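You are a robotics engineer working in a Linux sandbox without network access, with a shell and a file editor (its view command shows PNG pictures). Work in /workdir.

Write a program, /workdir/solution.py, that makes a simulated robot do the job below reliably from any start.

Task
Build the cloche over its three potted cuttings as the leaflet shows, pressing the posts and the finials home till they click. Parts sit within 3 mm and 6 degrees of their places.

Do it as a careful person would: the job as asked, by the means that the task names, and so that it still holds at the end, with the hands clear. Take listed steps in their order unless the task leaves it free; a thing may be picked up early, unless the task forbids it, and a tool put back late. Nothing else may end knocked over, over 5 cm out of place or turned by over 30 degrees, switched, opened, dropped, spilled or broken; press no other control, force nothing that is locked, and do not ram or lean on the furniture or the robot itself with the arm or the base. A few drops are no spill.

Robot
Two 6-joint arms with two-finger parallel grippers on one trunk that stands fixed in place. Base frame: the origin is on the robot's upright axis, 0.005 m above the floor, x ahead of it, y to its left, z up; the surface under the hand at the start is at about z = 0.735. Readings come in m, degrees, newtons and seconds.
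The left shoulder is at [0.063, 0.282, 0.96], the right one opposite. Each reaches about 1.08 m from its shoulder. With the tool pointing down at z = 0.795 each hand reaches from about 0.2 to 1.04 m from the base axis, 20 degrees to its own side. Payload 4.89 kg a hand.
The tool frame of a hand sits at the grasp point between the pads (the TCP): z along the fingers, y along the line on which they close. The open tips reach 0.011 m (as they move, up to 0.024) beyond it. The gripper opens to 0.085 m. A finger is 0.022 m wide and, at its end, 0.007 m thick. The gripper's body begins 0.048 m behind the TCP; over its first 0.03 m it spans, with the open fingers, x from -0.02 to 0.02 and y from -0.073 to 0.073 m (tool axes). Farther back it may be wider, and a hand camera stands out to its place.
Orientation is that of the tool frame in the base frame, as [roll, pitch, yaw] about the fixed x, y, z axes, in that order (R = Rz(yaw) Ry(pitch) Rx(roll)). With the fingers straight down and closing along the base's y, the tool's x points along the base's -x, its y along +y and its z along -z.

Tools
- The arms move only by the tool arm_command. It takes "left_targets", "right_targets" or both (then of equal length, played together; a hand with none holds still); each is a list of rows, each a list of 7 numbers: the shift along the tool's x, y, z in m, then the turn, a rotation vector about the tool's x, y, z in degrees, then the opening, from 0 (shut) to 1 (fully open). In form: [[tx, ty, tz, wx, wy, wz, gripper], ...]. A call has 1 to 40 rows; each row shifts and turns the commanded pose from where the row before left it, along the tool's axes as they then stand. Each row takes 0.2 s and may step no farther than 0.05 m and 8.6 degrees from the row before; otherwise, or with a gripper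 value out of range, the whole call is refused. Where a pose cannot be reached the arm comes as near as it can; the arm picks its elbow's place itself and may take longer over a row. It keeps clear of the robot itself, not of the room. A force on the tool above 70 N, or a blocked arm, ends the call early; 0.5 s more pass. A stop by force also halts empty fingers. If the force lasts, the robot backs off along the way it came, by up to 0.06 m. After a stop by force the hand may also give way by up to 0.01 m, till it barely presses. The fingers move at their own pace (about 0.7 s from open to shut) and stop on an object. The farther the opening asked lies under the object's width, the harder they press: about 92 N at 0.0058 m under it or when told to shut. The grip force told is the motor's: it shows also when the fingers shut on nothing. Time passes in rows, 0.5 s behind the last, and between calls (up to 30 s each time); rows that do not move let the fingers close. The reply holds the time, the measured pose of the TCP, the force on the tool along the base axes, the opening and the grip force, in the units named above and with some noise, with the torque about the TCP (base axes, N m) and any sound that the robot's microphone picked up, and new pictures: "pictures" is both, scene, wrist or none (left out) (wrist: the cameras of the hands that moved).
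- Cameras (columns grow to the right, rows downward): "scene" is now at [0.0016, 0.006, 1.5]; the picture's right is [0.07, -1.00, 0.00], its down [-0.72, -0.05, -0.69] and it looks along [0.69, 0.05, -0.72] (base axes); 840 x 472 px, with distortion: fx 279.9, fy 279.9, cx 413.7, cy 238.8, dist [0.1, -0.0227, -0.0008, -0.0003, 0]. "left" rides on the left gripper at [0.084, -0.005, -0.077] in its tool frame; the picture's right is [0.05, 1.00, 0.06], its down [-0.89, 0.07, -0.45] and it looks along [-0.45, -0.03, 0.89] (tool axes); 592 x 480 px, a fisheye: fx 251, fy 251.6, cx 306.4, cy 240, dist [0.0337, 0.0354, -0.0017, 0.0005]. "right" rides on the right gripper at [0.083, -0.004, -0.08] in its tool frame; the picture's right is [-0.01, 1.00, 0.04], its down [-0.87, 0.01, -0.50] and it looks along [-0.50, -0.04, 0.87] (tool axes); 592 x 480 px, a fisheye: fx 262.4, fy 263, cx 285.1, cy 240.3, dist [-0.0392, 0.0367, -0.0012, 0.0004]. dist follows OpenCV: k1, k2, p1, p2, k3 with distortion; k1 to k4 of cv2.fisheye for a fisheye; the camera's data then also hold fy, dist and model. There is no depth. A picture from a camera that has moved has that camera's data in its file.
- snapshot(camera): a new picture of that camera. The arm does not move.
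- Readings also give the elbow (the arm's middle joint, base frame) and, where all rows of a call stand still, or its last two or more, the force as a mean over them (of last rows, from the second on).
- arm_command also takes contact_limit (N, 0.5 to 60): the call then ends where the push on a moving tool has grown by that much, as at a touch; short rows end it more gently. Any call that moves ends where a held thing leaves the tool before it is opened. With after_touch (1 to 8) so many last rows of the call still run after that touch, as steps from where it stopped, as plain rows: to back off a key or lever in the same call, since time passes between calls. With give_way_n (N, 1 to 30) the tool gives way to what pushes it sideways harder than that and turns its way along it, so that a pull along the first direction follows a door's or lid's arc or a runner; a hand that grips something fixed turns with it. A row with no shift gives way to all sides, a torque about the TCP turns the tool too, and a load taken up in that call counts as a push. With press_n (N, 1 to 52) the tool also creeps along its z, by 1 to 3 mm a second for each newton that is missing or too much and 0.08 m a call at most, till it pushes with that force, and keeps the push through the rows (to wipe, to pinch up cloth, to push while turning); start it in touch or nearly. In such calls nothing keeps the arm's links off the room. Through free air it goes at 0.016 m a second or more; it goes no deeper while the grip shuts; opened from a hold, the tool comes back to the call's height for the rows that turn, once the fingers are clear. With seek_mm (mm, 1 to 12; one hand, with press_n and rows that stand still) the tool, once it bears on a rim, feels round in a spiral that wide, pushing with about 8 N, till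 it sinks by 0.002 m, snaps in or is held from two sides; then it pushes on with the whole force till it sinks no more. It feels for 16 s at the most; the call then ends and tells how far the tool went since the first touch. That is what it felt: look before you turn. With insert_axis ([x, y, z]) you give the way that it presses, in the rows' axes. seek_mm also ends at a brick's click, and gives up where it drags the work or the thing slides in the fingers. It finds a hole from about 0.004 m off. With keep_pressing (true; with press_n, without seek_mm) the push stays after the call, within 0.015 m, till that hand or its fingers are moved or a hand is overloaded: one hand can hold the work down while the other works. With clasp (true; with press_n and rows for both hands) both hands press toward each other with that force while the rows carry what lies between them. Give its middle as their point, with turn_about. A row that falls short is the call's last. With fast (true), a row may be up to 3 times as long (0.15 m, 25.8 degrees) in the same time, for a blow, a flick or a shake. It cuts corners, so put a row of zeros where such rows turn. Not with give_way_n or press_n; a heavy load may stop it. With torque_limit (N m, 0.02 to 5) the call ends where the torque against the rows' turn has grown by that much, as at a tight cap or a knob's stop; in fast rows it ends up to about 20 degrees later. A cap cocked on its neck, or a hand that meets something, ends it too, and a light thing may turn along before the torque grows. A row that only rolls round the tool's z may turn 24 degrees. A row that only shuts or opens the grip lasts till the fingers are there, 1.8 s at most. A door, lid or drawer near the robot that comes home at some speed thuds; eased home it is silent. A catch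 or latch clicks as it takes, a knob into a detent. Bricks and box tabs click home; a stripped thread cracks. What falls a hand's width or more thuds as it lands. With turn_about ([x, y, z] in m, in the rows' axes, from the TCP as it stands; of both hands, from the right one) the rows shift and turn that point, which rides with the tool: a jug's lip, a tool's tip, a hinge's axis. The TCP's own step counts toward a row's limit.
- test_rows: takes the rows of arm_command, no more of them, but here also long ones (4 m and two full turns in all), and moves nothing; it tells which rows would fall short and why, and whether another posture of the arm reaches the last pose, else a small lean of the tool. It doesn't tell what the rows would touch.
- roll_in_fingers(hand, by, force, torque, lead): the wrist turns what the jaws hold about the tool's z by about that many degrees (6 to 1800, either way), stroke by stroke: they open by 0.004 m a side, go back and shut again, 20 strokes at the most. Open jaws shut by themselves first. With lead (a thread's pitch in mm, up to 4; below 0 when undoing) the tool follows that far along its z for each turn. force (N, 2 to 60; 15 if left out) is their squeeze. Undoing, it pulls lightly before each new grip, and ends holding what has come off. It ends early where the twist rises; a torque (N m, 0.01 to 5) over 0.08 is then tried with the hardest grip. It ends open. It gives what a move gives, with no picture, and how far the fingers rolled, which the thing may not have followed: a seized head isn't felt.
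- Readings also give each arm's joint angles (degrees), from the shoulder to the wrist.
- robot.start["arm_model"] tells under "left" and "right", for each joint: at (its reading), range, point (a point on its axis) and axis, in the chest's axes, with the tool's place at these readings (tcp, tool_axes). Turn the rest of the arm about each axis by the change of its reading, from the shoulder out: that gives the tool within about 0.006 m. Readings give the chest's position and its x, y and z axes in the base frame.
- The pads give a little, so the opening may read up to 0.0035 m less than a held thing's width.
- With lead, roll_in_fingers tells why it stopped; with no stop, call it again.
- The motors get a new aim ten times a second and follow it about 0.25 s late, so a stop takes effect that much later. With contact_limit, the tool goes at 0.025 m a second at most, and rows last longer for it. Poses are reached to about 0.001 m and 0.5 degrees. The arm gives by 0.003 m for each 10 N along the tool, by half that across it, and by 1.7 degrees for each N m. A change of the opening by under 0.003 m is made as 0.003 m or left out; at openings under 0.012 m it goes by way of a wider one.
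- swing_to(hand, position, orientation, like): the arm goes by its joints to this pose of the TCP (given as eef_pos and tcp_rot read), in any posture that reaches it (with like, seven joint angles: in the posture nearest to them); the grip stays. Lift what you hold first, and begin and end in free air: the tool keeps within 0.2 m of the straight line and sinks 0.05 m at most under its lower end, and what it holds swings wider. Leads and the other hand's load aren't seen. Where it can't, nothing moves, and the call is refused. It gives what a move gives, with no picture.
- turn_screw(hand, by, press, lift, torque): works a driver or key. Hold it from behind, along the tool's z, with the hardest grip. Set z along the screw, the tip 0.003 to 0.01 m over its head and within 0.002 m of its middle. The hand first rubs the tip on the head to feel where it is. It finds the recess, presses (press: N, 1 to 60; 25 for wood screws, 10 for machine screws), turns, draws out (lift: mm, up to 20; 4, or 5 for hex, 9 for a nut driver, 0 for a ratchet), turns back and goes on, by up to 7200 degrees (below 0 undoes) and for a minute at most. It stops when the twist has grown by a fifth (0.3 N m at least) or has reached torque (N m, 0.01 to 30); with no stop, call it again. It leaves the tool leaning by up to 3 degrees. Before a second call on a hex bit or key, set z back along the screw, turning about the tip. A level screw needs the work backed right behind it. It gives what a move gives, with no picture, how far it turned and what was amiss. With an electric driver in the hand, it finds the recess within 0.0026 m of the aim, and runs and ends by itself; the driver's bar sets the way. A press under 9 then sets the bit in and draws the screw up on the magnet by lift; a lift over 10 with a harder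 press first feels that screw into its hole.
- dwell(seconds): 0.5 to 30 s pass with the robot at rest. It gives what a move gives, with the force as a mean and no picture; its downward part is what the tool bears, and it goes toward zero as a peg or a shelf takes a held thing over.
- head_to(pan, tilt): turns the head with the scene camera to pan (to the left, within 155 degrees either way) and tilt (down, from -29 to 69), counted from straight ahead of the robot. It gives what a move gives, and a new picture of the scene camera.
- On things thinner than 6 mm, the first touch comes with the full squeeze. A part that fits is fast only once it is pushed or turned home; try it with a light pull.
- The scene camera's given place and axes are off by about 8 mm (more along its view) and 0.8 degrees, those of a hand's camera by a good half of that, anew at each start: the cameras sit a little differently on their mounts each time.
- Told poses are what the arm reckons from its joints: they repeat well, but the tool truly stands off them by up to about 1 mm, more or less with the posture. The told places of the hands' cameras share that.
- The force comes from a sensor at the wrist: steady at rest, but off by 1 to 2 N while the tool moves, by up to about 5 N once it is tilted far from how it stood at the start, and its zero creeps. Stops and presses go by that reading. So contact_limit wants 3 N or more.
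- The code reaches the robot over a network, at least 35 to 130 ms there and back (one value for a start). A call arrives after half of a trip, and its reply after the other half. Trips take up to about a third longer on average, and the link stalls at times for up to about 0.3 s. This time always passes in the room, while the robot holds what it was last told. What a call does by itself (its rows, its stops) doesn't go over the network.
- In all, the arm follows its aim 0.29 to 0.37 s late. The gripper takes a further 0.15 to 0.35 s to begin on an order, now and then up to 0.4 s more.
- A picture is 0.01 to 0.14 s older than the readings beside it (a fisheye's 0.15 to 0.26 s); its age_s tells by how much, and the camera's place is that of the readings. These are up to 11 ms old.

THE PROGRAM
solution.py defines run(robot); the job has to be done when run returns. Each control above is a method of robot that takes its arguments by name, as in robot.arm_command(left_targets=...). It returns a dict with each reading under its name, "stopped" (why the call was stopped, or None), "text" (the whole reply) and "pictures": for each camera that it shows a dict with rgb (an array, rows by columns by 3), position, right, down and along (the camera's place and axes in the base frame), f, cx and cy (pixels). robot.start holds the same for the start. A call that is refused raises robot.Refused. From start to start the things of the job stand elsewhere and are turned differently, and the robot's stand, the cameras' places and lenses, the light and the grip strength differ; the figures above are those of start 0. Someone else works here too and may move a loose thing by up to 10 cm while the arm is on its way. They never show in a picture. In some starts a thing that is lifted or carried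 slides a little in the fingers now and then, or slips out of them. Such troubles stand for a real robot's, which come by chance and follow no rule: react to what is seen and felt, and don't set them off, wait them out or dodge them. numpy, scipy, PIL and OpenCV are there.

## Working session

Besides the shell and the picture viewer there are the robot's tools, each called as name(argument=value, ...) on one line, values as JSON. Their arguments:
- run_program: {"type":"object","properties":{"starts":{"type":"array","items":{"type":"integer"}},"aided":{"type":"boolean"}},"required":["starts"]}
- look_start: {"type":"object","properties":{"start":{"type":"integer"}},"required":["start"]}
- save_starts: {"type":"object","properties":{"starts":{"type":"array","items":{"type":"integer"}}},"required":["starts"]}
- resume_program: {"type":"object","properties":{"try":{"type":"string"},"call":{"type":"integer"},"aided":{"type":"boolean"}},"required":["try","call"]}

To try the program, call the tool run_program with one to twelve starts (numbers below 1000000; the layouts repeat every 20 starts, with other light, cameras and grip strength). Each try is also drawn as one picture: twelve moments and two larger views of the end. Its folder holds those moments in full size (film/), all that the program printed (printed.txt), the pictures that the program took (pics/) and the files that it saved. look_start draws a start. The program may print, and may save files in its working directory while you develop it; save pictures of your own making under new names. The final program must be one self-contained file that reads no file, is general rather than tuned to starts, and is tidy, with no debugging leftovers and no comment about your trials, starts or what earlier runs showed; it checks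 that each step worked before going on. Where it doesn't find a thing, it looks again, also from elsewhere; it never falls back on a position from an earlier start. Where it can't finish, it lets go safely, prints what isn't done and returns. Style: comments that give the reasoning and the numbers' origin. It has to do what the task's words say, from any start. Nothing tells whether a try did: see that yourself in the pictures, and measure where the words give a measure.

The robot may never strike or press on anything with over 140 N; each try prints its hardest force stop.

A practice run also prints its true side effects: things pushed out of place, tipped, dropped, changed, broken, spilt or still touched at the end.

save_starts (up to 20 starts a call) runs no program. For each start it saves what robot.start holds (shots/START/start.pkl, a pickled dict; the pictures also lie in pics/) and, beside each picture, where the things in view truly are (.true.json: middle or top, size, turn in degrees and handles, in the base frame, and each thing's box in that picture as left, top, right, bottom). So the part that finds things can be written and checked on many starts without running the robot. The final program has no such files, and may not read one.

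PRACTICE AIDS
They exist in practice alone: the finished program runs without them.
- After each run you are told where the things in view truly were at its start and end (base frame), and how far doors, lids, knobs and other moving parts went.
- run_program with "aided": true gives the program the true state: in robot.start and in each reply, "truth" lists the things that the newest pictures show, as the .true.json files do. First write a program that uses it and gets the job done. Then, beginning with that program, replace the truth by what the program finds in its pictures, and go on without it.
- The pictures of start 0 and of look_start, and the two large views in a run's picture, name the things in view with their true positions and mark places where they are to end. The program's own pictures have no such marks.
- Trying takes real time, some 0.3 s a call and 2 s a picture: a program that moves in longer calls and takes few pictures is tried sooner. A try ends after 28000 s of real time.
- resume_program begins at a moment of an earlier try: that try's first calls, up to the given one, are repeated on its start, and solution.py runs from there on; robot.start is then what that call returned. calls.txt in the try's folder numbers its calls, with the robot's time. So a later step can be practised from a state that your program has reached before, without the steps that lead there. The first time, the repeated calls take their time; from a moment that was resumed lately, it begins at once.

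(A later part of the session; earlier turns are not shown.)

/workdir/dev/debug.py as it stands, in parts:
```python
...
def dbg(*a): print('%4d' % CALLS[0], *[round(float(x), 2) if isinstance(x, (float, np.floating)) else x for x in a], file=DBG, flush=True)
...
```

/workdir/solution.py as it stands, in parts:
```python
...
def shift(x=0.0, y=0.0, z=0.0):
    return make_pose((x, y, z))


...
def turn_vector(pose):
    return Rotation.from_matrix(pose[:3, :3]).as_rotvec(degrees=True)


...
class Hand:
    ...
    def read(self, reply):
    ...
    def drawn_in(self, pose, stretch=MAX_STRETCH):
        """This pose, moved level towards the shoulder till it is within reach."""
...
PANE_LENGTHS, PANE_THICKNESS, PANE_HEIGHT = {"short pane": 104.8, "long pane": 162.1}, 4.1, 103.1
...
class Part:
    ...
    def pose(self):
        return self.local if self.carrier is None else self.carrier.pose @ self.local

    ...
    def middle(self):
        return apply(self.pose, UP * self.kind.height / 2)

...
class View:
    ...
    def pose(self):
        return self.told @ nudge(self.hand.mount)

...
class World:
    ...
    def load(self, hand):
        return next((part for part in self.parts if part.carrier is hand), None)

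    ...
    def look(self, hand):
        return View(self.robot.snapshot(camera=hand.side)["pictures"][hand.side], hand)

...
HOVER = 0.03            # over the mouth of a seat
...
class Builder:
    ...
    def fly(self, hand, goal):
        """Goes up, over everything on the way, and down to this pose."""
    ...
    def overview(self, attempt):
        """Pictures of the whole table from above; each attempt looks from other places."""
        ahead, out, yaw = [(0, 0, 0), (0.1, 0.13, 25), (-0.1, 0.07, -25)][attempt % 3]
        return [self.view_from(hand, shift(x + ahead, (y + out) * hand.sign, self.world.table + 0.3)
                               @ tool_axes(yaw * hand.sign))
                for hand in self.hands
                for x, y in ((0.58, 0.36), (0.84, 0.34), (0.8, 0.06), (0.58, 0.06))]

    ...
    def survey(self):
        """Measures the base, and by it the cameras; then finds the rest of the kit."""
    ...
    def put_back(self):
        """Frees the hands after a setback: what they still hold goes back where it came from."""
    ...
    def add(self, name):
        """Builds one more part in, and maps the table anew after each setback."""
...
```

View /tmp/m.png

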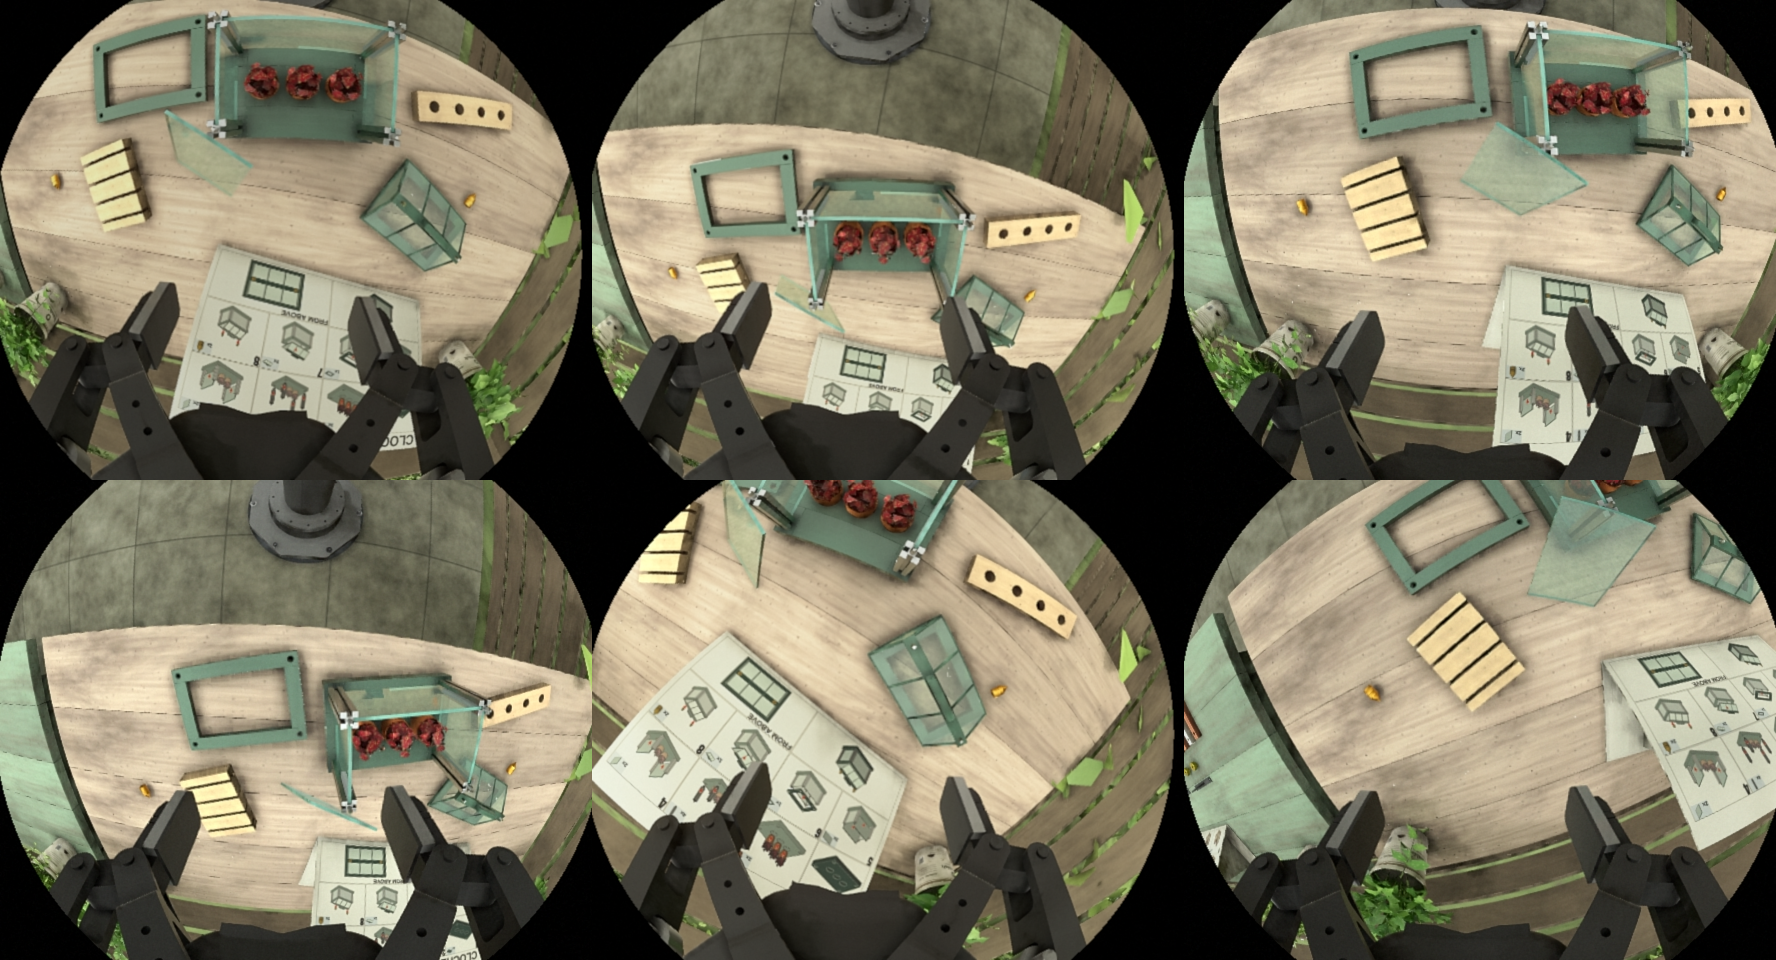

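```bash
cd /workdir && for d in runs/0*_start*; do if grep -q "left the tool\|slipped" $d/printed.txt 2>/dev/null; then echo "== $d"; grep -h "left the tool\|slipped" $d/printed.txt | cut -c1-90; [ -f $d/dbg.txt ] && grep -B1 "EVENT.*left the tool" $d/dbg.txt | cut -c1-110; fi; done; ls -d runs/0*_start* | wc -l; cat dev/drop3.py | head -60; cat dev/rl.py; cat mk.sh; cat dev/sub.py
```

```text
== runs/014_start1
Setback: the right arm was stopped: stopped in row 4 (right hand): the held thing left the
 342 grip roof right 11.2 54.0 [-0.1  0.6 -0. ] [ 0.1 -0.   0.2] posture 0.67 0 -0 lean 0
 344 EVENT None stopped in row 4 (right hand): the held thing left the tool; the commanded pose is now the mea
== runs/015_start24
Setback: the right arm was stopped: stopped in row 25 (right hand): the held thing left th
 356 grip finial right 15.0 82.0 [-0.   0.2 -0. ] [ 0.  -0.   0.1] posture 0.52 -25 -125 lean 30
 358 EVENT thud stopped in row 25 (right hand): the held thing left the tool; the commanded pose is now the me
== runs/015_start27
Setback: the left arm was stopped: stopped in row 2 (left hand): the held thing left the t
Setback: the left arm was stopped: stopped in row 3 (left hand): the held thing left the t
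Setback: the left arm was stopped: stopped in row 3 (left hand): the held thing left the t
Setback: the left arm was stopped: stopped in row 3 (left hand): the held thing left the t
Setback: the left arm was stopped: stopped in row 1 (left hand): the held thing left the t
  70 grip pot left 40.7 67.9 [ 0.   0.6 -0. ] [0.2 0.1 0. ] posture 0.55 0 147 lean 0
  71 EVENT None stopped in row 2 (left hand): the held thing left the tool; the commanded pose is now the meas
--
 115 grip pot left 40.7 23.4 [-0.   0.3 -0. ] [ 0.3  0.1 -0. ] posture 0.55 -0 148 lean 0
 116 EVENT None stopped in row 3 (left hand): the held thing left the tool; the commanded pose is now the meas
--
 154 locate pot True 0.56 moved [ 0.9 -0.5] err [-0.   0.5  1. ] yaw 13.0 tilt 0
 157 EVENT None stopped in row 1 (left hand): the held thing left the tool; the commanded pose is now the meas
 158 grip pot left 41.0 18.2 [ 0.   1.1 -0. ] [0.2 0.  0. ] posture 0.55 0 148 lean 0
 159 EVENT None stopped in row 3 (left hand): the held thing left the tool; the commanded pose is now the meas
--
 264 grip pot left 40.7 78.5 [-0.   0.4 -0. ] [-0.1  0.1  0. ] posture 0.71 -0 31 lean 0
 265 EVENT None stopped in row 3 (left hand): the held thing left the tool; the commanded pose is now the meas
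--
 360 locate pot True 0.48 moved [-0.8 -0.4] err [-0.3  0.2  1. ] yaw 36.0 tilt 0
 363 EVENT None stopped in row 1 (left hand): the held thing left the tool; the commanded pose is now the meas
 364 grip pot left 40.7 8.4 [-0.   0.4 -0. ] [-0.1  0.   0. ] posture 0.71 -0 16 lean 0
 365 EVENT None stopped in row 1 (left hand): the held thing left the tool; the commanded pose is now the meas
== runs/016_start27
39 [(40.7, 46.5), (40.7, 11.8, 'stopped in row 1 (left hand): the held thing left '), (50.
== runs/019_start51
Setback: the right arm was stopped: stopped in row 25 (right hand): the held thing left th
 380 grip finial right 14.8 52.5 [-0.  -0.4 -0. ] [-0.2 -0.  -0.2] posture 0.73 33 -41 lean 45
 382 EVENT thud stopped in row 25 (right hand): the held thing left the tool; the commanded pose is now the me
== runs/019_start55
Setback: the right arm was stopped: stopped in row 5 (right hand): the held thing left the
 442 grip finial right 15.2 66.1 [ 0.  -0.1 -0. ] [-0.2 -0.  -0. ] posture 0.47 -0 -3 lean 0
 444 EVENT None stopped in row 5 (right hand): the held thing left the tool; the commanded pose is now the mea
== runs/021_start23
Setback: the left arm was stopped: stopped in row 5 (left hand): the held thing left the t
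 132 grip post left 19.6 23.3 [ 0.  -0.2 -0. ] [ 0.2 -0.   0. ] posture 0.36 -0 20 lean 0
 134 EVENT None stopped in row 5 (left hand): the held thing left the tool; the commanded pose is now the meas
== runs/021_start53
Setback: the right arm was stopped: stopped in row 7 (right hand): the held thing left the
 403 grip finial right 15.2 78.6 [-0.  -0.3 -0. ] [-0.   0.  -0.1] posture 0.43 24 52 lean 30
 405 EVENT thud stopped in row 7 (right hand): the held thing left the tool; the commanded pose is now the mea
== runs/021_start62
Setback: the left arm was stopped: stopped in row 4 (left hand): the held thing left the t
 273 grip long pane left 4.0 18.3 [-0.  -0.1 -0. ] [-0.1  0.  -0.1] posture 0.63 0 74 lean 0
 274 EVENT None stopped in row 4 (left hand): the held thing left the tool; the commanded pose is now the meas
 274 SETBACK the left arm was stopped: stopped in row 4 (left hand): the held thing left the tool; the command
 275 EVENT None stopped in row 3 (left hand): the held thing left the tool; the commanded pose is now the meas
== runs/022_start100
Setback: the left arm was stopped: stopped in row 4 (left hand): the held thing left the t
== runs/022_start103
Setback: the left arm was stopped: stopped in row 5 (left hand): the held thing left the t
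== runs/028_start43
Setback: the left arm was stopped: stopped in row 27 (left hand): the held thing left the 
Setback: the left arm was stopped: stopped in row 9 (left hand): the held thing left the t
 416 grip finial left 15.7 76.2 [-0.   0.3 -0. ] [ 0.  -0.   0.1] posture 0.73 -23 -132 lean 30
 418 EVENT thud stopped in row 27 (left hand): the held thing left the tool; the commanded pose is now the mea
--
 462 grip finial left 15.1 76.5 [ 0.  -0.2 -0. ] [-0.2  0.  -0. ] posture 0.75 -0 -37 lean 0
 464 EVENT thud stopped in row 9 (left hand): the held thing left the tool; the commanded pose is now the meas
== runs/028_start50
Setback: the right arm was stopped: stopped in row 8 (right hand): the held thing left the
Setback: the right arm was stopped: stopped in row 5 (right hand): the held thing left the
Setback: the right arm was stopped: stopped in row 22 (right hand): the held thing left th
Setback: the right arm was stopped: stopped in row 4 (right hand): the held thing left the
Setback: the right arm was stopped: stopped in row 3 (right hand): the held thing left the
 375 grip finial right 15.7 53.7 [ 0.   0.5 -0. ] [-0.2 -0.2  0. ] posture 0.54 0 13 lean 0
 377 EVENT thud stopped in row 8 (right hand): the held thing left the tool; the commanded pose is now the mea
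--
 421 grip finial right 15.7 52.8 [-0.   0.4 -0. ] [-0.2 -0.2 -0. ] posture 0.54 -0 12 lean 0
 423 EVENT thud stopped in row 5 (right hand): the held thing left the tool; the commanded pose is now the mea
--
 451 grip finial right 15.7 53.7 [ 0.   0.7 -0. ] [-0.  0. -0.] posture 0.56 30 88 lean 30
 453 EVENT thud stopped in row 22 (right hand): the held thing left the tool; the commanded pose is now the me
--
 568 grip finial right 15.7 53.7 [-0.   0.5 -0. ] [-0.   0.  -0.1] posture 0.47 -15 -28 lean 30
 570 EVENT None stopped in row 4 (right hand): the held thing left the tool; the commanded pose is now the mea
--
 643 grip finial right 15.7 53.3 [-0.   0.5 -0. ] [-0. -0. -0.] posture 0.54 25 53 lean 30
 644 EVENT None stopped in row 3 (right hand): the held thing left the tool; the commanded pose is now the mea
 644 SETBACK the right arm was stopped: stopped in row 3 (right hand): the held thing left the tool; the comma
 646 EVENT None stopped in row 3 (right hand): the held thing left the tool; the commanded pose is now the mea
== runs/030_start121
Setback: the right arm was stopped: stopped in row 13 (right hand): the held thing left th
== runs/030_start124
Setback: the right arm was stopped: stopped in row 18 (right hand): the held thing left th
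== runs/030_start128
Setback: the left arm was stopped: stopped in row 4 (left hand): the held thing left the t
== runs/030_start133
Setback: the right arm was stopped: stopped in row 6 (right hand): the held thing left the
Setback: the left arm was stopped: stopped in row 9 (left hand): the held thing left the t
== runs/031_start145
Setback: the left arm was stopped: stopped in row 14 (left hand): the held thing left the 
== runs/035_start160
Setback: the right arm was stopped: stopped in row 5 (right hand): the held thing left the
== runs/035_start161
Setback: the left arm was stopped: stopped in row 6 (left hand): the held thing left the t
== runs/035_start173
Setback: the right arm was stopped: stopped in row 7 (right hand): the held thing left the
== runs/035_start178
Setback: the right arm was stopped: stopped in row 14 (right hand): the held thing left th
135

PATIENCE = 16
_rng, _left = [], {}
_set_in = Builder.set_in
def _dropping(b, hand, part, seat):
    w = b.world
    if not _rng: _rng.append(np.random.default_rng(int(w.base.pose[0, 3] * 1e5)))
    rng = _rng[0]
    if part.name == 'finial' and _left.setdefault(len(w.built()), 2) > 0:
        _left[len(w.built())] -= 1; goal = w.base.pose @ seat
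        t = rng.uniform(0, 1.05); spot = (1 - t) * part.pose[:3, 3] + t * goal[:3, 3]; spot[2] = w.table + (0.25 if t > .25 else .15)
        pose = make_pose(spot, (turn(*rng.normal(0, 8, 2), 0) @ part.pose)[:3, :3]) @ inv(part.local)
        b.travel(hand, hand.drawn_in(pose)); hand.set_opening(0.03); dbg('DROP', t, spot * 1e3)
        raise Setback('dropped')
    return _set_in(b, hand, part, seat)
Builder.set_in = _dropping
_take = World.take_stock
def _taking(w, V):
    T = {tuple(np.round(t['centre'], 2)): t for v in V for t in v.truth if 'finial' in t['name']}
    for t in T.values(): dbg('FALLEN', np.array(t['centre']) * 1e3, 'on base', apply(inv(w.base.pose), t['centre']) * 1e3, 'tilt', t['tilt'])
    _take(w, V)
World.take_stock = _taking
import pickle, glob, time, types, sys
from PIL import Image
exec(open('/tmp/all.py').read()); dbg=lambda *a:None
np.set_printoptions(precision=2, suppress=True, linewidth=200)
_s=open('/workdir/dev/vis.py').read(); exec(_s[_s.index('NAMES ='):_s.index('RUNS=')]+_s[_s.index('def overlay'):_s.index('def loadcal')])
class Run:
    def __init__(s,d):
        s.d=d if '/' in d else '/workdir/runs/'+d; s.L=pickle.load(open(s.d+'/log.pkl','rb')); s.P=sorted(glob.glob(s.d+'/pics/*.png'),key=lambda f:int(f.split('/')[-1].split('_')[0]))[3:]; s.kits={}
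    def index(s,call): return next(i for i,l in enumerate(s.L) if l['call']>=call)
    def get(s,i,state=None):
        l=s.L[i]; m=s.L[i if state is None else state]
        H=[type('H',(),dict(side=k,mount=x,pose=l['tool'],width=l['width']))() for k,x in zip(('left','right'),m['mounts'])]
        w=World.__new__(World); w.hands=H; w.table=m['table']; w.scale=m['scale']
        if w.scale not in s.kits: s.kits[w.scale]=make_kit(w.scale)
        w.kit=s.kits[w.scale]; w.parts=[Part(w.kit[n],p) for n,p,c in m['parts']]; w.base=w.parts[0]
        for p,(_,_,c) in zip(w.parts,m['parts']): p.carrier=None if c is None else H[c=='right'] if isinstance(c,str) else w.parts[c]
        v=View(dict(l['pic'],rgb=np.array(Image.open(s.P[i]).convert('RGB'))),H[l['side']=='right']); v.truth=l['truth']; v.tag=l['tag']; v.call=l['call']
        return w,v
def nearest(w,v,name=None): return min((p for p in w.parts if p.kind.seats and name in(None,p.name)),key=lambda p:norm((p.middle()-v.tool[:3,3])[:2]))
def builder(r,call):
    st=pickle.load(open('/workdir/shots/0/start.pkl','rb')); b=Builder(types.SimpleNamespace(start=st))
    w0=r.get(21)[0]; w0.mark_out(); w=r.get(r.index(call))[0]; w.borders,w.far_edge=w0.borders,w0.far_edge; w.hands=b.hands; b.world=w
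    return b,w
#!/bin/bash
cd /workdir
cat src/a_motion.py src/b_model.py src/c_vision.py src/c_find.py src/c_world.py src/d_job.py > /tmp/all.py
if [ "$1" = debug ]; then cat /tmp/all.py dev/debug.py > solution.py; else grep -v '^ *dbg(' /tmp/all.py > solution.py; fi
python -m py_compile solution.py && wc -l solution.py
def sub(p,*pairs):
    s=open(p).read()
    for a,b in pairs:
        assert s.count(a)==1,(p,a,s.count(a)); s=s.replace(a,b)
    open(p,'w').write(s)
def between(p,a,b):
    s=open(p).read(); return s[s.index(a):s.index(b)]
```

```bash
cd /workdir && cat > dev/drop4.py <<'E'

# practice only: lets go of one short and one long pane in mid-flight, to see how panes come to rest
_rng, _which, _seen = [], {}, {}
_set_in = Builder.set_in
class _Dropped(Exception): pass
def _dropping(b, hand, part, seat):
    w = b.world
    if not _rng: _rng.append(np.random.default_rng(int(w.base.pose[0, 3] * 1e5)))
    rng = _rng[0]
    if part.name in PANE_LENGTHS:
        _seen[part.name] = _seen.get(part.name, 0) + 1
        if _which.setdefault(part.name, rng.integers(1, 3)) == _seen[part.name]:
            row = int(rng.choice([0, 0, 1, 1, 2, 2, 3, 4, 5, 8]))
            def play(poses, **k):
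                path = [hand.aim] + poses[:row + 4]
                rows = [np.r_[s[:3, 3], turn_vector(s), 0.0 if i < row else 0.17].tolist() for i, s in enumerate(inv(a) @ c for a, c in zip(path, path[1:]))]
                hand.read(hand.robot.arm_command(**{hand.side + '_targets': rows})); hand.aim = hand.pose; hand.opening = 0.0145
            hand.play = play
            b.fly(hand, hand.drawn_in(shift(z=part.kind.depth + HOVER) @ w.base.pose @ seat @ inv(part.local)))
            del hand.play
            dbg('DROP', part.name, 'row', row, part.middle() * 1e3, 'from', part.haunts[0][0][:3, 3] * 1e3)
            w.look(hand)
            b.put_back()
            V = b.overview(0)
            T = {tuple(np.round(t['centre'], 2)): t for v in V for t in v.truth if 'pane' in t['name']}
            for t in T.values(): dbg('FALLEN', t['name'], np.array(t['centre']) * 1e3, 'z', (np.array(t['foot_top_z']) - w.table) * 1e3, 'tilt', t['tilt'])
            part.kind = type('K', (), dict(vars(part.kind), seats=[]))(); part.name = 'gone'
            raise _Dropped()
    return _set_in(b, hand, part, seat)
Builder.set_in = _dropping
def _build(b):
    b.survey()
    for name, n in (('pot', 3), ('post', 4), ('short pane', 2), ('long pane', 2)):
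        for _ in range(n):
            try: b.add(name)
            except _Dropped: pass
Builder.build = _build
PATIENCE = 5
E
./mk.sh debug && cat dev/drop4.py >> solution.py && python -m py_compile solution.py; python - <<'E'
import json,glob
f=glob.glob('/workdir/shots/0/pics/*scene.true.json')[0]
d=json.load(open(f))
print([t for t in (d if isinstance(d,list) else d['things']) if 'pane' in t['name']][0])
E
```

```text
1857 solution.py
{'name': 'short acrylic pane', 'centre': [0.693, 0.383, 0.793], 'size': [0.103, 0.004, 0.101], 'yaw': 55.0, 'tilt': 0, 'foot_top_z': [0.742, 0.843], 'box': [308, 219, 332, 245]}
```

run_program(starts=[200,201,202,203,205,206,208,209,211,213], aided=true)

```text
start 200: the program ran to its end; ended at 557 s after 304 calls; force stops 0; side effects: none; picture: runs/036_start200/film.png
truly, at the start (base frame, m): cloche base middle [0.727, 0.09, 0.747], turned -74.0 degrees; potted coleus cutting middle [0.866, 0.036, 0.776], turned -39.0 degrees; potted coleus cutting middle [0.569, 0.085, 0.776], turned -111.0 degrees; potted coleus cutting middle [0.865, -0.049, 0.776], turned -126.0 degrees; short acrylic pane middle [0.693, 0.383, 0.793], turned 55.0 degrees; short acrylic pane middle [0.72, 0.364, 0.793], turned 55.0 degrees; long acrylic pane middle [0.748, 0.345, 0.793], turned 55.0 degrees; long acrylic pane middle [0.775, 0.326, 0.793], turned 55.0 degrees; cloche top frame middle [0.685, -0.192, 0.742], turned -68.0 degrees; cloche roof middle [0.952, -0.165, 0.773], turned -172.0 degrees; grooved post middle [0.602, 0.443, 0.806], turned 163.0 degrees; grooved post middle [0.596, 0.396, 0.806], turned 167.0 degrees; grooved post middle [0.589, 0.35, 0.806], turned -126.0 degrees; grooved post middle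 [0.582, 0.304, 0.806], turned 105.0 degrees; brass finial middle [0.557, -0.197, 0.742], turned -154.0 degrees; brass finial middle [0.777, -0.431, 0.742], turned -10.0 degrees
truly, at the end (base frame, m): cloche base middle [0.726, 0.09, 0.747], turned -74.0 degrees; potted coleus cutting middle [0.714, 0.136, 0.784], turned -129.0 degrees; potted coleus cutting middle [0.739, 0.043, 0.784], turned -140.0 degrees; potted coleus cutting middle [0.727, 0.09, 0.784], turned 116.0 degrees; short acrylic pane middle [0.75, 0.01, 0.81], turned 16.0 degrees; short acrylic pane middle [0.721, 0.364, 0.793], turned 55.0 degrees; long acrylic pane middle [0.78, 0.104, 0.81], turned -74.0 degrees; long acrylic pane middle [0.775, 0.326, 0.793], turned 55.0 degrees; cloche top frame middle [0.685, -0.192, 0.742], turned -68.0 degrees; cloche roof middle [0.952, -0.165, 0.773], turned -172.0 degrees; grooved post middle [0.695, -0.006, 0.809], turned 106.0 degrees; grooved post middle [0.65, 0.155, 0.809], turned 106.0 degrees; grooved post middle [0.757, 0.186, 0.809], turned -164.0 degrees; grooved post middle [0.803, 0.024, 0.809], turned -164.0 degrees; brass finial middle [0.557, -0.197, 0.742], turned -154.0 degrees; brass finial middle [0.777, -0.431, 0.742], turned -10.0 degrees
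Not built in: frame, roof, finial, finial.

start 201: the program ran to its end; ended at 617 s after 330 calls; force stops 0; side effects: none; picture: runs/036_start201/film.png
truly, at the start (base frame, m): cloche base middle [0.64, 0.061, 0.742], turned -74.0 degrees; potted coleus cutting middle [0.509, 0.057, 0.771], turned 30.0 degrees; potted coleus cutting middle [0.832, 0.034, 0.771], turned 126.0 degrees; potted coleus cutting middle [0.688, -0.358, 0.771], turned -86.0 degrees; short acrylic pane middle [0.602, 0.305, 0.787], turned -76.0 degrees; short acrylic pane middle [0.634, 0.312, 0.787], turned 104.0 degrees; long acrylic pane middle [0.666, 0.32, 0.787], turned 104.0 degrees; long acrylic pane middle [0.699, 0.328, 0.787], turned 104.0 degrees; cloche top frame middle [0.581, -0.207, 0.737], turned -102.0 degrees; cloche roof middle [0.792, -0.191, 0.768], turned -173.0 degrees; grooved post middle [0.519, 0.365, 0.8], turned -102.0 degrees; grooved post middle [0.516, 0.319, 0.8], turned 134.0 degrees; grooved post middle [0.513, 0.273, 0.8], turned -68.0 degrees; grooved post middle [0.51, 0.227, 0.8], turned -151.0 degrees; brass finial middle [0.579, -0.37, 0.738], turned 144.0 degrees; brass finial middle [0.529, -0.045, 0.738], turned -60.0 degrees
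truly, at the end (base frame, m): cloche base middle [0.64, 0.061, 0.742], turned -74.0 degrees; potted coleus cutting middle [0.654, 0.016, 0.779], turned -14.0 degrees; potted coleus cutting middle [0.628, 0.108, 0.779], turned 5.0 degrees; potted coleus cutting middle [0.641, 0.061, 0.779], turned 20.0 degrees; short acrylic pane middle [0.664, -0.019, 0.804], turned 16.0 degrees; short acrylic pane middle [0.606, 0.189, 0.748], turned -140.0 degrees; long acrylic pane middle [0.694, 0.077, 0.804], turned 106.0 degrees; long acrylic pane middle [0.701, 0.33, 0.787], turned 104.0 degrees; cloche top frame middle [0.581, -0.207, 0.737], turned -102.0 degrees; cloche roof middle [0.792, -0.191, 0.768], turned -173.0 degrees; grooved post middle [0.564, 0.126, 0.803], turned -164.0 degrees; grooved post middle [0.67, 0.157, 0.803], turned 106.0 degrees; grooved post middle [0.61, -0.034, 0.803], turned 16.0 degrees; grooved post middle [0.717, -0.003, 0.803], turned -164.0 degrees; brass finial middle [0.579, -0.37, 0.738], turned 144.0 degrees; brass finial middle [0.646, -0.35, 0.737], turned -150.0 degrees
Not built in: frame, roof, finial, finial.

start 202: the program ran to its end; ended at 559 s after 319 calls; force stops 0; side effects: cl pane was dropped, not set down; picture: runs/036_start202/film.png
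truly, at the start (base frame, m): cloche base middle [0.69, 0.075, 0.746], turned -70.0 degrees; potted coleus cutting middle [0.527, 0.167, 0.777], turned 39.0 degrees; potted coleus cutting middle [0.815, 0.055, 0.777], turned -98.0 degrees; potted coleus cutting middle [0.517, 0.091, 0.777], turned -38.0 degrees; short acrylic pane middle [0.667, 0.284, 0.794], turned 109.0 degrees; short acrylic pane middle [0.7, 0.296, 0.794], turned 109.0 degrees; long acrylic pane middle [0.733, 0.307, 0.794], turned 109.0 degrees; long acrylic pane middle [0.766, 0.318, 0.794], turned 109.0 degrees; cloche top frame middle [0.643, -0.184, 0.74], turned -81.0 degrees; cloche roof middle [0.84, -0.138, 0.773], turned -95.0 degrees; grooved post middle [0.509, 0.387, 0.807], turned 41.0 degrees; grooved post middle [0.51, 0.339, 0.807], turned -1.0 degrees; grooved post middle [0.512, 0.29, 0.807], turned -85.0 degrees; grooved post middle [0.513, 0.242, 0.807], turned -47.0 degrees; brass finial middle [0.784, -0.329, 0.741], turned -61.0 degrees; brass finial middle [0.634, -0.392, 0.741], turned 85.0 degrees
truly, at the end (base frame, m): cloche base middle [0.69, 0.075, 0.746], turned -70.0 degrees; potted coleus cutting middle [0.69, 0.074, 0.784], turned 75.0 degrees; potted coleus cutting middle [0.674, 0.123, 0.784], turned -139.0 degrees; potted coleus cutting middle [0.708, 0.027, 0.784], turned -138.0 degrees; short acrylic pane middle [0.661, 0.158, 0.811], turned -160.0 degrees; short acrylic pane middle [0.654, 0.279, 0.765], turned 107.0 degrees; long acrylic pane middle [0.736, 0.309, 0.794], turned 109.0 degrees; long acrylic pane middle [0.745, 0.094, 0.811], turned 110.0 degrees; cloche top frame middle [0.643, -0.184, 0.74], turned -81.0 degrees; cloche roof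 middle [0.84, -0.138, 0.773], turned -95.0 degrees; grooved post middle [0.665, -0.027, 0.81], turned 20.0 degrees; grooved post middle [0.606, 0.137, 0.81], turned -70.0 degrees; grooved post middle [0.775, 0.013, 0.81], turned 20.0 degrees; grooved post middle [0.715, 0.177, 0.81], turned -70.0 degrees; brass finial middle [0.784, -0.329, 0.741], turned -61.0 degrees; brass finial middle [0.634, -0.392, 0.741], turned 85.0 degrees
Not built in: frame, roof, finial, finial.

start 203: the program ran to its end; ended at 764 s after 386 calls; force stops 0; side effects: none; picture: runs/036_start203/film.png
truly, at the start (base frame, m): cloche base middle [0.702, 0.115, 0.749], turned -87.0 degrees; potted coleus cutting middle [0.513, 0.02, 0.779], turned -155.0 degrees; potted coleus cutting middle [0.485, 0.122, 0.779], turned -5.0 degrees; potted coleus cutting middle [0.491, -0.345, 0.779], turned 63.0 degrees; short acrylic pane middle [0.562, 0.32, 0.797], turned 118.0 degrees; short acrylic pane middle [0.593, 0.337, 0.797], turned 118.0 degrees; long acrylic pane middle [0.624, 0.354, 0.797], turned 118.0 degrees; long acrylic pane middle [0.655, 0.37, 0.797], turned 118.0 degrees; cloche top frame middle [0.535, -0.168, 0.743], turned -92.0 degrees; cloche roof middle [0.706, -0.213, 0.776], turned -106.0 degrees; grooved post middle [0.419, 0.384, 0.81], turned -47.0 degrees; grooved post middle [0.429, 0.336, 0.81], turned -134.0 degrees; grooved post middle [0.439, 0.288, 0.81], turned 82.0 degrees; grooved post middle [0.449, 0.24, 0.81], turned -116.0 degrees; brass finial middle [0.437, -0.21, 0.744], turned -108.0 degrees; brass finial middle [0.587, -0.323, 0.744], turned -16.0 degrees
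truly, at the end (base frame, m): cloche base middle [0.703, 0.115, 0.749], turned -87.0 degrees; potted coleus cutting middle [0.702, 0.116, 0.787], turned 118.0 degrees; potted coleus cutting middle [0.7, 0.166, 0.787], turned -76.0 degrees; potted coleus cutting middle [0.704, 0.064, 0.787], turned 171.0 degrees; short acrylic pane middle [0.602, 0.341, 0.8], turned 118.0 degrees; short acrylic pane middle [0.697, 0.204, 0.814], turned -177.0 degrees; long acrylic pane middle [0.635, 0.36, 0.796], turned 118.0 degrees; long acrylic pane middle [0.643, 0.111, 0.814], turned 93.0 degrees; cloche top frame middle [0.535, -0.168, 0.743], turned -92.0 degrees; cloche roof middle [0.706, -0.213, 0.776], turned -106.0 degrees; grooved post middle [0.756, 0.206, 0.813], turned 3.0 degrees; grooved post middle [0.766, 0.031, 0.813], turned -177.0 degrees; grooved post middle [0.639, 0.2, 0.813], turned 3.0 degrees; grooved post middle [0.649, 0.024, 0.813], turned -177.0 degrees; brass finial middle [0.437, -0.21, 0.744], turned -108.0 degrees; brass finial middle [0.587, -0.323, 0.744], turned -16.0 degrees
Setback: the fingers met something on their way to the long pane.
Setback: the fingers met something on their way to the long pane.
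Setback: the fingers met something on their way to the long pane.
Setback: the fingers met something on their way to the long pane.
Setback: the fingers met something on their way to the long pane.
Giving up: the fingers met something on their way to the long pane.
Not built in: long pane, frame, roof, finial, finial.

start 205: the program ran to its end; ended at 558 s after 319 calls; force stops 0; side effects: cl pane was dropped, not set down; picture: runs/036_start205/film.png
truly, at the start (base frame, m): cloche base middle [0.651, 0.129, 0.751], turned 4.0 degrees; potted coleus cutting middle [0.484, 0.111, 0.782], turned -85.0 degrees; potted coleus cutting middle [0.839, 0.043, 0.782], turned 114.0 degrees; potted coleus cutting middle [0.672, -0.04, 0.782], turned 47.0 degrees; short acrylic pane middle [0.668, 0.364, 0.799], turned 100.0 degrees; short acrylic pane middle [0.702, 0.37, 0.799], turned 100.0 degrees; long acrylic pane middle [0.737, 0.376, 0.799], turned 100.0 degrees; long acrylic pane middle [0.772, 0.382, 0.799], turned 100.0 degrees; cloche top frame middle [0.556, -0.173, 0.745], turned -88.0 degrees; cloche roof middle [0.817, -0.202, 0.778], turned 100.0 degrees; grooved post middle [0.533, 0.444, 0.813], turned 113.0 degrees; grooved post middle [0.533, 0.395, 0.813], turned -38.0 degrees; grooved post middle [0.532, 0.346, 0.813], turned -165.0 degrees; grooved post middle [0.532, 0.298, 0.813], turned 34.0 degrees; brass finial middle [0.559, -0.35, 0.746], turned -28.0 degrees; brass finial middle [0.658, -0.122, 0.746], turned -146.0 degrees
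truly, at the end (base frame, m): cloche base middle [0.65, 0.128, 0.751], turned 4.0 degrees; potted coleus cutting middle [0.601, 0.124, 0.789], turned -81.0 degrees; potted coleus cutting middle [0.7, 0.131, 0.789], turned 73.0 degrees; potted coleus cutting middle [0.65, 0.128, 0.789], turned 50.0 degrees; short acrylic pane middle [0.618, 0.364, 0.758], turned 101.0 degrees; short acrylic pane middle [0.563, 0.122, 0.817], turned 94.0 degrees; long acrylic pane middle [0.737, 0.376, 0.799], turned 100.0 degrees; long acrylic pane middle [0.654, 0.069, 0.817], turned -176.0 degrees; cloche top frame middle [0.556, -0.173, 0.745], turned -88.0 degrees; cloche roof middle [0.817, -0.202, 0.778], turned 100.0 degrees; grooved post middle [0.566, 0.063, 0.816], turned 94.0 degrees; grooved post middle [0.742, 0.075, 0.816], turned -86.0 degrees; grooved post middle [0.734, 0.192, 0.816], turned -86.0 degrees; grooved post middle [0.559, 0.18, 0.816], turned 3.0 degrees; brass finial middle [0.559, -0.35, 0.746], turned -28.0 degrees; brass finial middle [0.658, -0.122, 0.746], turned -146.0 degrees
Not built in: frame, roof, finial, finial.

start 206: the program ran to its end; ended at 559 s after 319 calls; force stops 0; side effects: cl pane was dropped, not set down; picture: runs/036_start206/film.png
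truly, at the start (base frame, m): cloche base middle [0.635, 0.025, 0.754], turned -75.0 degrees; potted coleus cutting middle [0.495, 0.114, 0.783], turned 47.0 degrees; potted coleus cutting middle [0.487, -0.03, 0.783], turned -75.0 degrees; potted coleus cutting middle [0.762, -0.122, 0.783], turned -23.0 degrees; short acrylic pane middle [0.602, 0.253, 0.8], turned 106.0 degrees; short acrylic pane middle [0.634, 0.262, 0.8], turned 106.0 degrees; long acrylic pane middle [0.667, 0.271, 0.8], turned 106.0 degrees; long acrylic pane middle [0.699, 0.28, 0.8], turned 106.0 degrees; cloche top frame middle [0.564, -0.253, 0.749], turned -82.0 degrees; cloche roof middle [0.793, -0.247, 0.78], turned -177.0 degrees; grooved post middle [0.48, 0.363, 0.813], turned 145.0 degrees; grooved post middle [0.501, 0.321, 0.813], turned 135.0 degrees; grooved post middle [0.521, 0.279, 0.813], turned -73.0 degrees; grooved post middle [0.542, 0.237, 0.813], turned 10.0 degrees; brass finial middle [0.69, -0.468, 0.75], turned -19.0 degrees; brass finial middle [0.609, -0.393, 0.75], turned -108.0 degrees
truly, at the end (base frame, m): cloche base middle [0.634, 0.024, 0.754], turned -75.0 degrees; potted coleus cutting middle [0.635, 0.024, 0.791], turned -43.0 degrees; potted coleus cutting middle [0.647, -0.023, 0.791], turned -180.0 degrees; potted coleus cutting middle [0.622, 0.071, 0.791], turned 82.0 degrees; short acrylic pane middle [0.613, 0.105, 0.817], turned -165.0 degrees; short acrylic pane middle [0.63, 0.279, 0.8], turned 105.0 degrees; long acrylic pane middle [0.688, 0.039, 0.817], turned 105.0 degrees; long acrylic pane middle [0.224, 0.035, 0.048], turned 92.0 degrees; cloche top frame middle [0.564, -0.253, 0.749], turned -82.0 degrees; cloche roof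 middle [0.793, -0.247, 0.78], turned -177.0 degrees; grooved post middle [0.667, 0.12, 0.816], turned 105.0 degrees; grooved post middle [0.71, -0.042, 0.816], turned -165.0 degrees; grooved post middle [0.559, 0.091, 0.816], turned 15.0 degrees; grooved post middle [0.602, -0.071, 0.816], turned 15.0 degrees; brass finial middle [0.69, -0.468, 0.75], turned -19.0 degrees; brass finial middle [0.609, -0.393, 0.75], turned -108.0 degrees
Not built in: frame, roof, finial, finial.

start 208: the program ran to its end; ended at 659 s after 355 calls; force stops 0; side effects: none; picture: runs/036_start208/film.png
truly, at the start (base frame, m): cloche base middle [0.703, 0.064, 0.762], turned -95.0 degrees; potted coleus cutting middle [0.71, 0.484, 0.792], turned -76.0 degrees; potted coleus cutting middle [0.567, 0.004, 0.792], turned -133.0 degrees; potted coleus cutting middle [0.583, -0.35, 0.792], turned -106.0 degrees; short acrylic pane middle [0.716, 0.3, 0.809], turned 71.0 degrees; short acrylic pane middle [0.749, 0.288, 0.809], turned 71.0 degrees; long acrylic pane middle [0.781, 0.277, 0.809], turned 71.0 degrees; long acrylic pane middle [0.814, 0.265, 0.809], turned 71.0 degrees; cloche top frame middle [0.599, -0.197, 0.756], turned -104.0 degrees; cloche roof middle [0.776, -0.264, 0.788], turned 44.0 degrees; grooved post middle [0.603, 0.365, 0.823], turned -137.0 degrees; grooved post middle [0.601, 0.317, 0.823], turned 125.0 degrees; grooved post middle [0.599, 0.268, 0.823], turned 178.0 degrees; grooved post middle [0.596, 0.22, 0.823], turned 55.0 degrees; brass finial middle [0.519, -0.327, 0.757], turned 80.0 degrees; brass finial middle [0.843, 0.031, 0.757], turned -163.0 degrees
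truly, at the end (base frame, m): cloche base middle [0.702, 0.064, 0.762], turned -95.0 degrees; potted coleus cutting middle [0.705, 0.113, 0.8], turned -170.0 degrees; potted coleus cutting middle [0.701, 0.064, 0.8], turned 132.0 degrees; potted coleus cutting middle [0.696, 0.014, 0.8], turned 144.0 degrees; short acrylic pane middle [0.71, 0.15, 0.827], turned -5.0 degrees; short acrylic pane middle [0.86, 0.11, 0.751], turned 84.0 degrees; long acrylic pane middle [0.735, 0.179, 0.826], turned -87.0 degrees; long acrylic pane middle [0.759, 0.059, 0.827], turned 85.0 degrees; cloche top frame middle [0.599, -0.197, 0.756], turned -104.0 degrees; cloche roof middle [0.776, -0.264, 0.788], turned 44.0 degrees; grooved post middle [0.767, 0.146, 0.826], turned 85.0 degrees; grooved post middle [0.753, -0.028, 0.826], turned 175.0 degrees; grooved post middle [0.651, 0.155, 0.826], turned -95.0 degrees; grooved post middle [0.637, -0.018, 0.826], turned 85.0 degrees; brass finial middle [0.519, -0.327, 0.757], turned 80.0 degrees; brass finial middle [0.728, 0.45, 0.757], turned 60.0 degrees
Setback: the long pane is not where it was.
Not built in: frame, roof, finial, finial.

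start 209: the program ran to its end; ended at 625 s after 339 calls; force stops 0; side effects: cl pane was dropped, not set down; picture: runs/036_start209/film.png
truly, at the start (base frame, m): cloche base middle [0.824, -0.024, 0.759], turned -48.0 degrees; potted coleus cutting middle [0.636, 0.044, 0.788], turned 77.0 degrees; potted coleus cutting middle [0.674, -0.017, 0.788], turned 9.0 degrees; potted coleus cutting middle [0.664, -0.093, 0.788], turned -14.0 degrees; short acrylic pane middle [0.824, 0.204, 0.805], turned 123.0 degrees; short acrylic pane middle [0.853, 0.222, 0.805], turned 123.0 degrees; long acrylic pane middle [0.882, 0.241, 0.805], turned 123.0 degrees; long acrylic pane middle [0.91, 0.259, 0.805], turned 123.0 degrees; cloche top frame middle [0.67, -0.319, 0.753], turned -106.0 degrees; cloche roof middle [0.847, -0.411, 0.785], turned -26.0 degrees; grooved post middle [0.7, 0.284, 0.818], turned -7.0 degrees; grooved post middle [0.693, 0.238, 0.818], turned 63.0 degrees; grooved post middle [0.686, 0.191, 0.818], turned 144.0 degrees; grooved post middle [0.679, 0.144, 0.818], turned -145.0 degrees; brass finial middle [0.573, -0.429, 0.754], turned 24.0 degrees; brass finial middle [0.642, -0.555, 0.754], turned 17.0 degrees
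truly, at the end (base frame, m): cloche base middle [0.705, -0.024, 0.759], turned -71.0 degrees; potted coleus cutting middle [0.69, 0.021, 0.796], turned -114.0 degrees; potted coleus cutting middle [0.722, -0.072, 0.796], turned -77.0 degrees; potted coleus cutting middle [0.706, -0.025, 0.796], turned -164.0 degrees; short acrylic pane middle [0.829, 0.201, 0.805], turned 123.0 degrees; short acrylic pane middle [0.679, 0.056, 0.822], turned -161.0 degrees; long acrylic pane middle [0.652, -0.043, 0.822], turned 109.0 degrees; long acrylic pane middle [0.937, 0.418, 0.748], turned -151.0 degrees; cloche top frame middle [0.67, -0.319, 0.753], turned -106.0 degrees; cloche roof middle [0.847, -0.411, 0.785], turned -26.0 degrees; grooved post middle [0.624, 0.038, 0.821], turned -162.0 degrees; grooved post middle [0.679, -0.123, 0.821], turned 18.0 degrees; grooved post middle [0.732, 0.075, 0.821], turned 109.0 degrees; grooved post middle [0.787, -0.087, 0.821], turned -71.0 degrees; brass finial middle [0.573, -0.429, 0.754], turned 24.0 degrees; brass finial middle [0.642, -0.555, 0.754], turned 17.0 degrees
Not built in: frame, roof, finial, finial.

start 211: the program ran to its end; ended at 555 s after 309 calls; force stops 0; side effects: cl pane was dropped, not set down; picture: runs/036_start211/film.png
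truly, at the start (base frame, m): cloche base middle [0.584, 0.264, 0.758], turned -83.0 degrees; potted coleus cutting middle [0.453, 0.273, 0.787], turned 153.0 degrees; potted coleus cutting middle [0.766, 0.118, 0.787], turned -9.0 degrees; potted coleus cutting middle [0.482, 0.207, 0.787], turned 28.0 degrees; short acrylic pane middle [0.796, -0.039, 0.803], turned 14.0 degrees; short acrylic pane middle [0.788, -0.006, 0.803], turned -166.0 degrees; long acrylic pane middle [0.785, 0.028, 0.803], turned -166.0 degrees; long acrylic pane middle [0.772, 0.059, 0.803], turned -166.0 degrees; cloche top frame middle [0.61, 0.016, 0.752], turned 87.0 degrees; cloche roof middle [0.662, 0.478, 0.783], turned -111.0 degrees; grooved post middle [0.435, 0.554, 0.816], turned -150.0 degrees; grooved post middle [0.446, 0.509, 0.816], turned -176.0 degrees; grooved post middle [0.458, 0.463, 0.816], turned 63.0 degrees; grooved post middle [0.469, 0.418, 0.816], turned -81.0 degrees; brass finial middle [0.679, -0.131, 0.753], turned 76.0 degrees; brass finial middle [0.63, -0.18, 0.753], turned 42.0 degrees
truly, at the end (base frame, m): cloche base middle [0.583, 0.263, 0.758], turned -83.0 degrees; potted coleus cutting middle [0.589, 0.215, 0.794], turned -109.0 degrees; potted coleus cutting middle [0.577, 0.311, 0.794], turned 132.0 degrees; potted coleus cutting middle [0.583, 0.264, 0.794], turned -55.0 degrees; short acrylic pane middle [0.594, 0.18, 0.82], turned 7.0 degrees; short acrylic pane middle [0.788, -0.007, 0.803], turned -166.0 degrees; long acrylic pane middle [0.639, 0.271, 0.82], turned 97.0 degrees; long acrylic pane middle [0.768, 0.061, 0.803], turned -166.0 degrees; cloche top frame middle [0.61, 0.016, 0.752], turned 87.0 degrees; cloche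 roof middle [0.662, 0.478, 0.783], turned -111.0 degrees; grooved post middle [0.629, 0.353, 0.819], turned 97.0 degrees; grooved post middle [0.538, 0.173, 0.819], turned 97.0 degrees; grooved post middle [0.649, 0.187, 0.819], turned 7.0 degrees; grooved post middle [0.517, 0.34, 0.819], turned -173.0 degrees; brass finial middle [0.679, -0.131, 0.753], turned 76.0 degrees; brass finial middle [0.63, -0.18, 0.753], turned 42.0 degrees
Not built in: frame, roof, finial, finial.

start 213: the program ran to its end; ended at 614 s after 330 calls; force stops 0; side effects: cl pane was dropped, not set down; picture: runs/036_start213/film.png
truly, at the start (base frame, m): cloche base middle [0.701, 0.086, 0.748], turned -99.0 degrees; potted coleus cutting middle [0.571, 0.164, 0.778], turned 20.0 degrees; potted coleus cutting middle [0.58, 0.053, 0.778], turned -93.0 degrees; potted coleus cutting middle [0.839, 0.129, 0.778], turned -85.0 degrees; short acrylic pane middle [0.752, -0.216, 0.795], turned 104.0 degrees; short acrylic pane middle [0.786, -0.207, 0.795], turned 104.0 degrees; long acrylic pane middle [0.819, -0.199, 0.795], turned 104.0 degrees; long acrylic pane middle [0.853, -0.191, 0.795], turned 104.0 degrees; cloche top frame middle [0.618, -0.144, 0.743], turned -85.0 degrees; cloche roof middle [0.828, 0.307, 0.775], turned -120.0 degrees; grooved post middle [0.611, 0.427, 0.809], turned -23.0 degrees; grooved post middle [0.621, 0.38, 0.809], turned -20.0 degrees; grooved post middle [0.631, 0.333, 0.809], turned -121.0 degrees; grooved post middle [0.641, 0.286, 0.809], turned 145.0 degrees; brass finial middle [0.547, -0.019, 0.744], turned 20.0 degrees; brass finial middle [0.791, -0.363, 0.744], turned 33.0 degrees
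truly, at the end (base frame, m): cloche base middle [0.651, 0.088, 0.748], turned -86.0 degrees; potted coleus cutting middle [0.655, 0.039, 0.786], turned -6.0 degrees; potted coleus cutting middle [0.651, 0.089, 0.786], turned 0.0 degrees; potted coleus cutting middle [0.649, 0.138, 0.786], turned 24.0 degrees; short acrylic pane middle [0.657, 0.002, 0.813], turned -176.0 degrees; short acrylic pane middle [0.729, -0.027, 0.785], turned 175.0 degrees; long acrylic pane middle [0.823, -0.198, 0.795], turned 104.0 degrees; long acrylic pane middle [0.594, 0.084, 0.813], turned -86.0 degrees; cloche top frame middle [0.617, -0.145, 0.743], turned -85.0 degrees; cloche roof middle [0.828, 0.307, 0.775], turned -120.0 degrees; grooved post middle [0.599, -0.002, 0.812], turned -87.0 degrees; grooved post middle [0.589, 0.17, 0.812], turned -86.0 degrees; grooved post middle [0.703, 0.177, 0.812], turned -176.0 degrees; grooved post middle [0.714, 0.005, 0.812], turned -176.0 degrees; brass finial middle [0.771, 0.411, 0.743], turned -120.0 degrees; brass finial middle [0.791, -0.363, 0.744], turned 33.0 degrees
Not built in: frame, roof, finial, finial.
```

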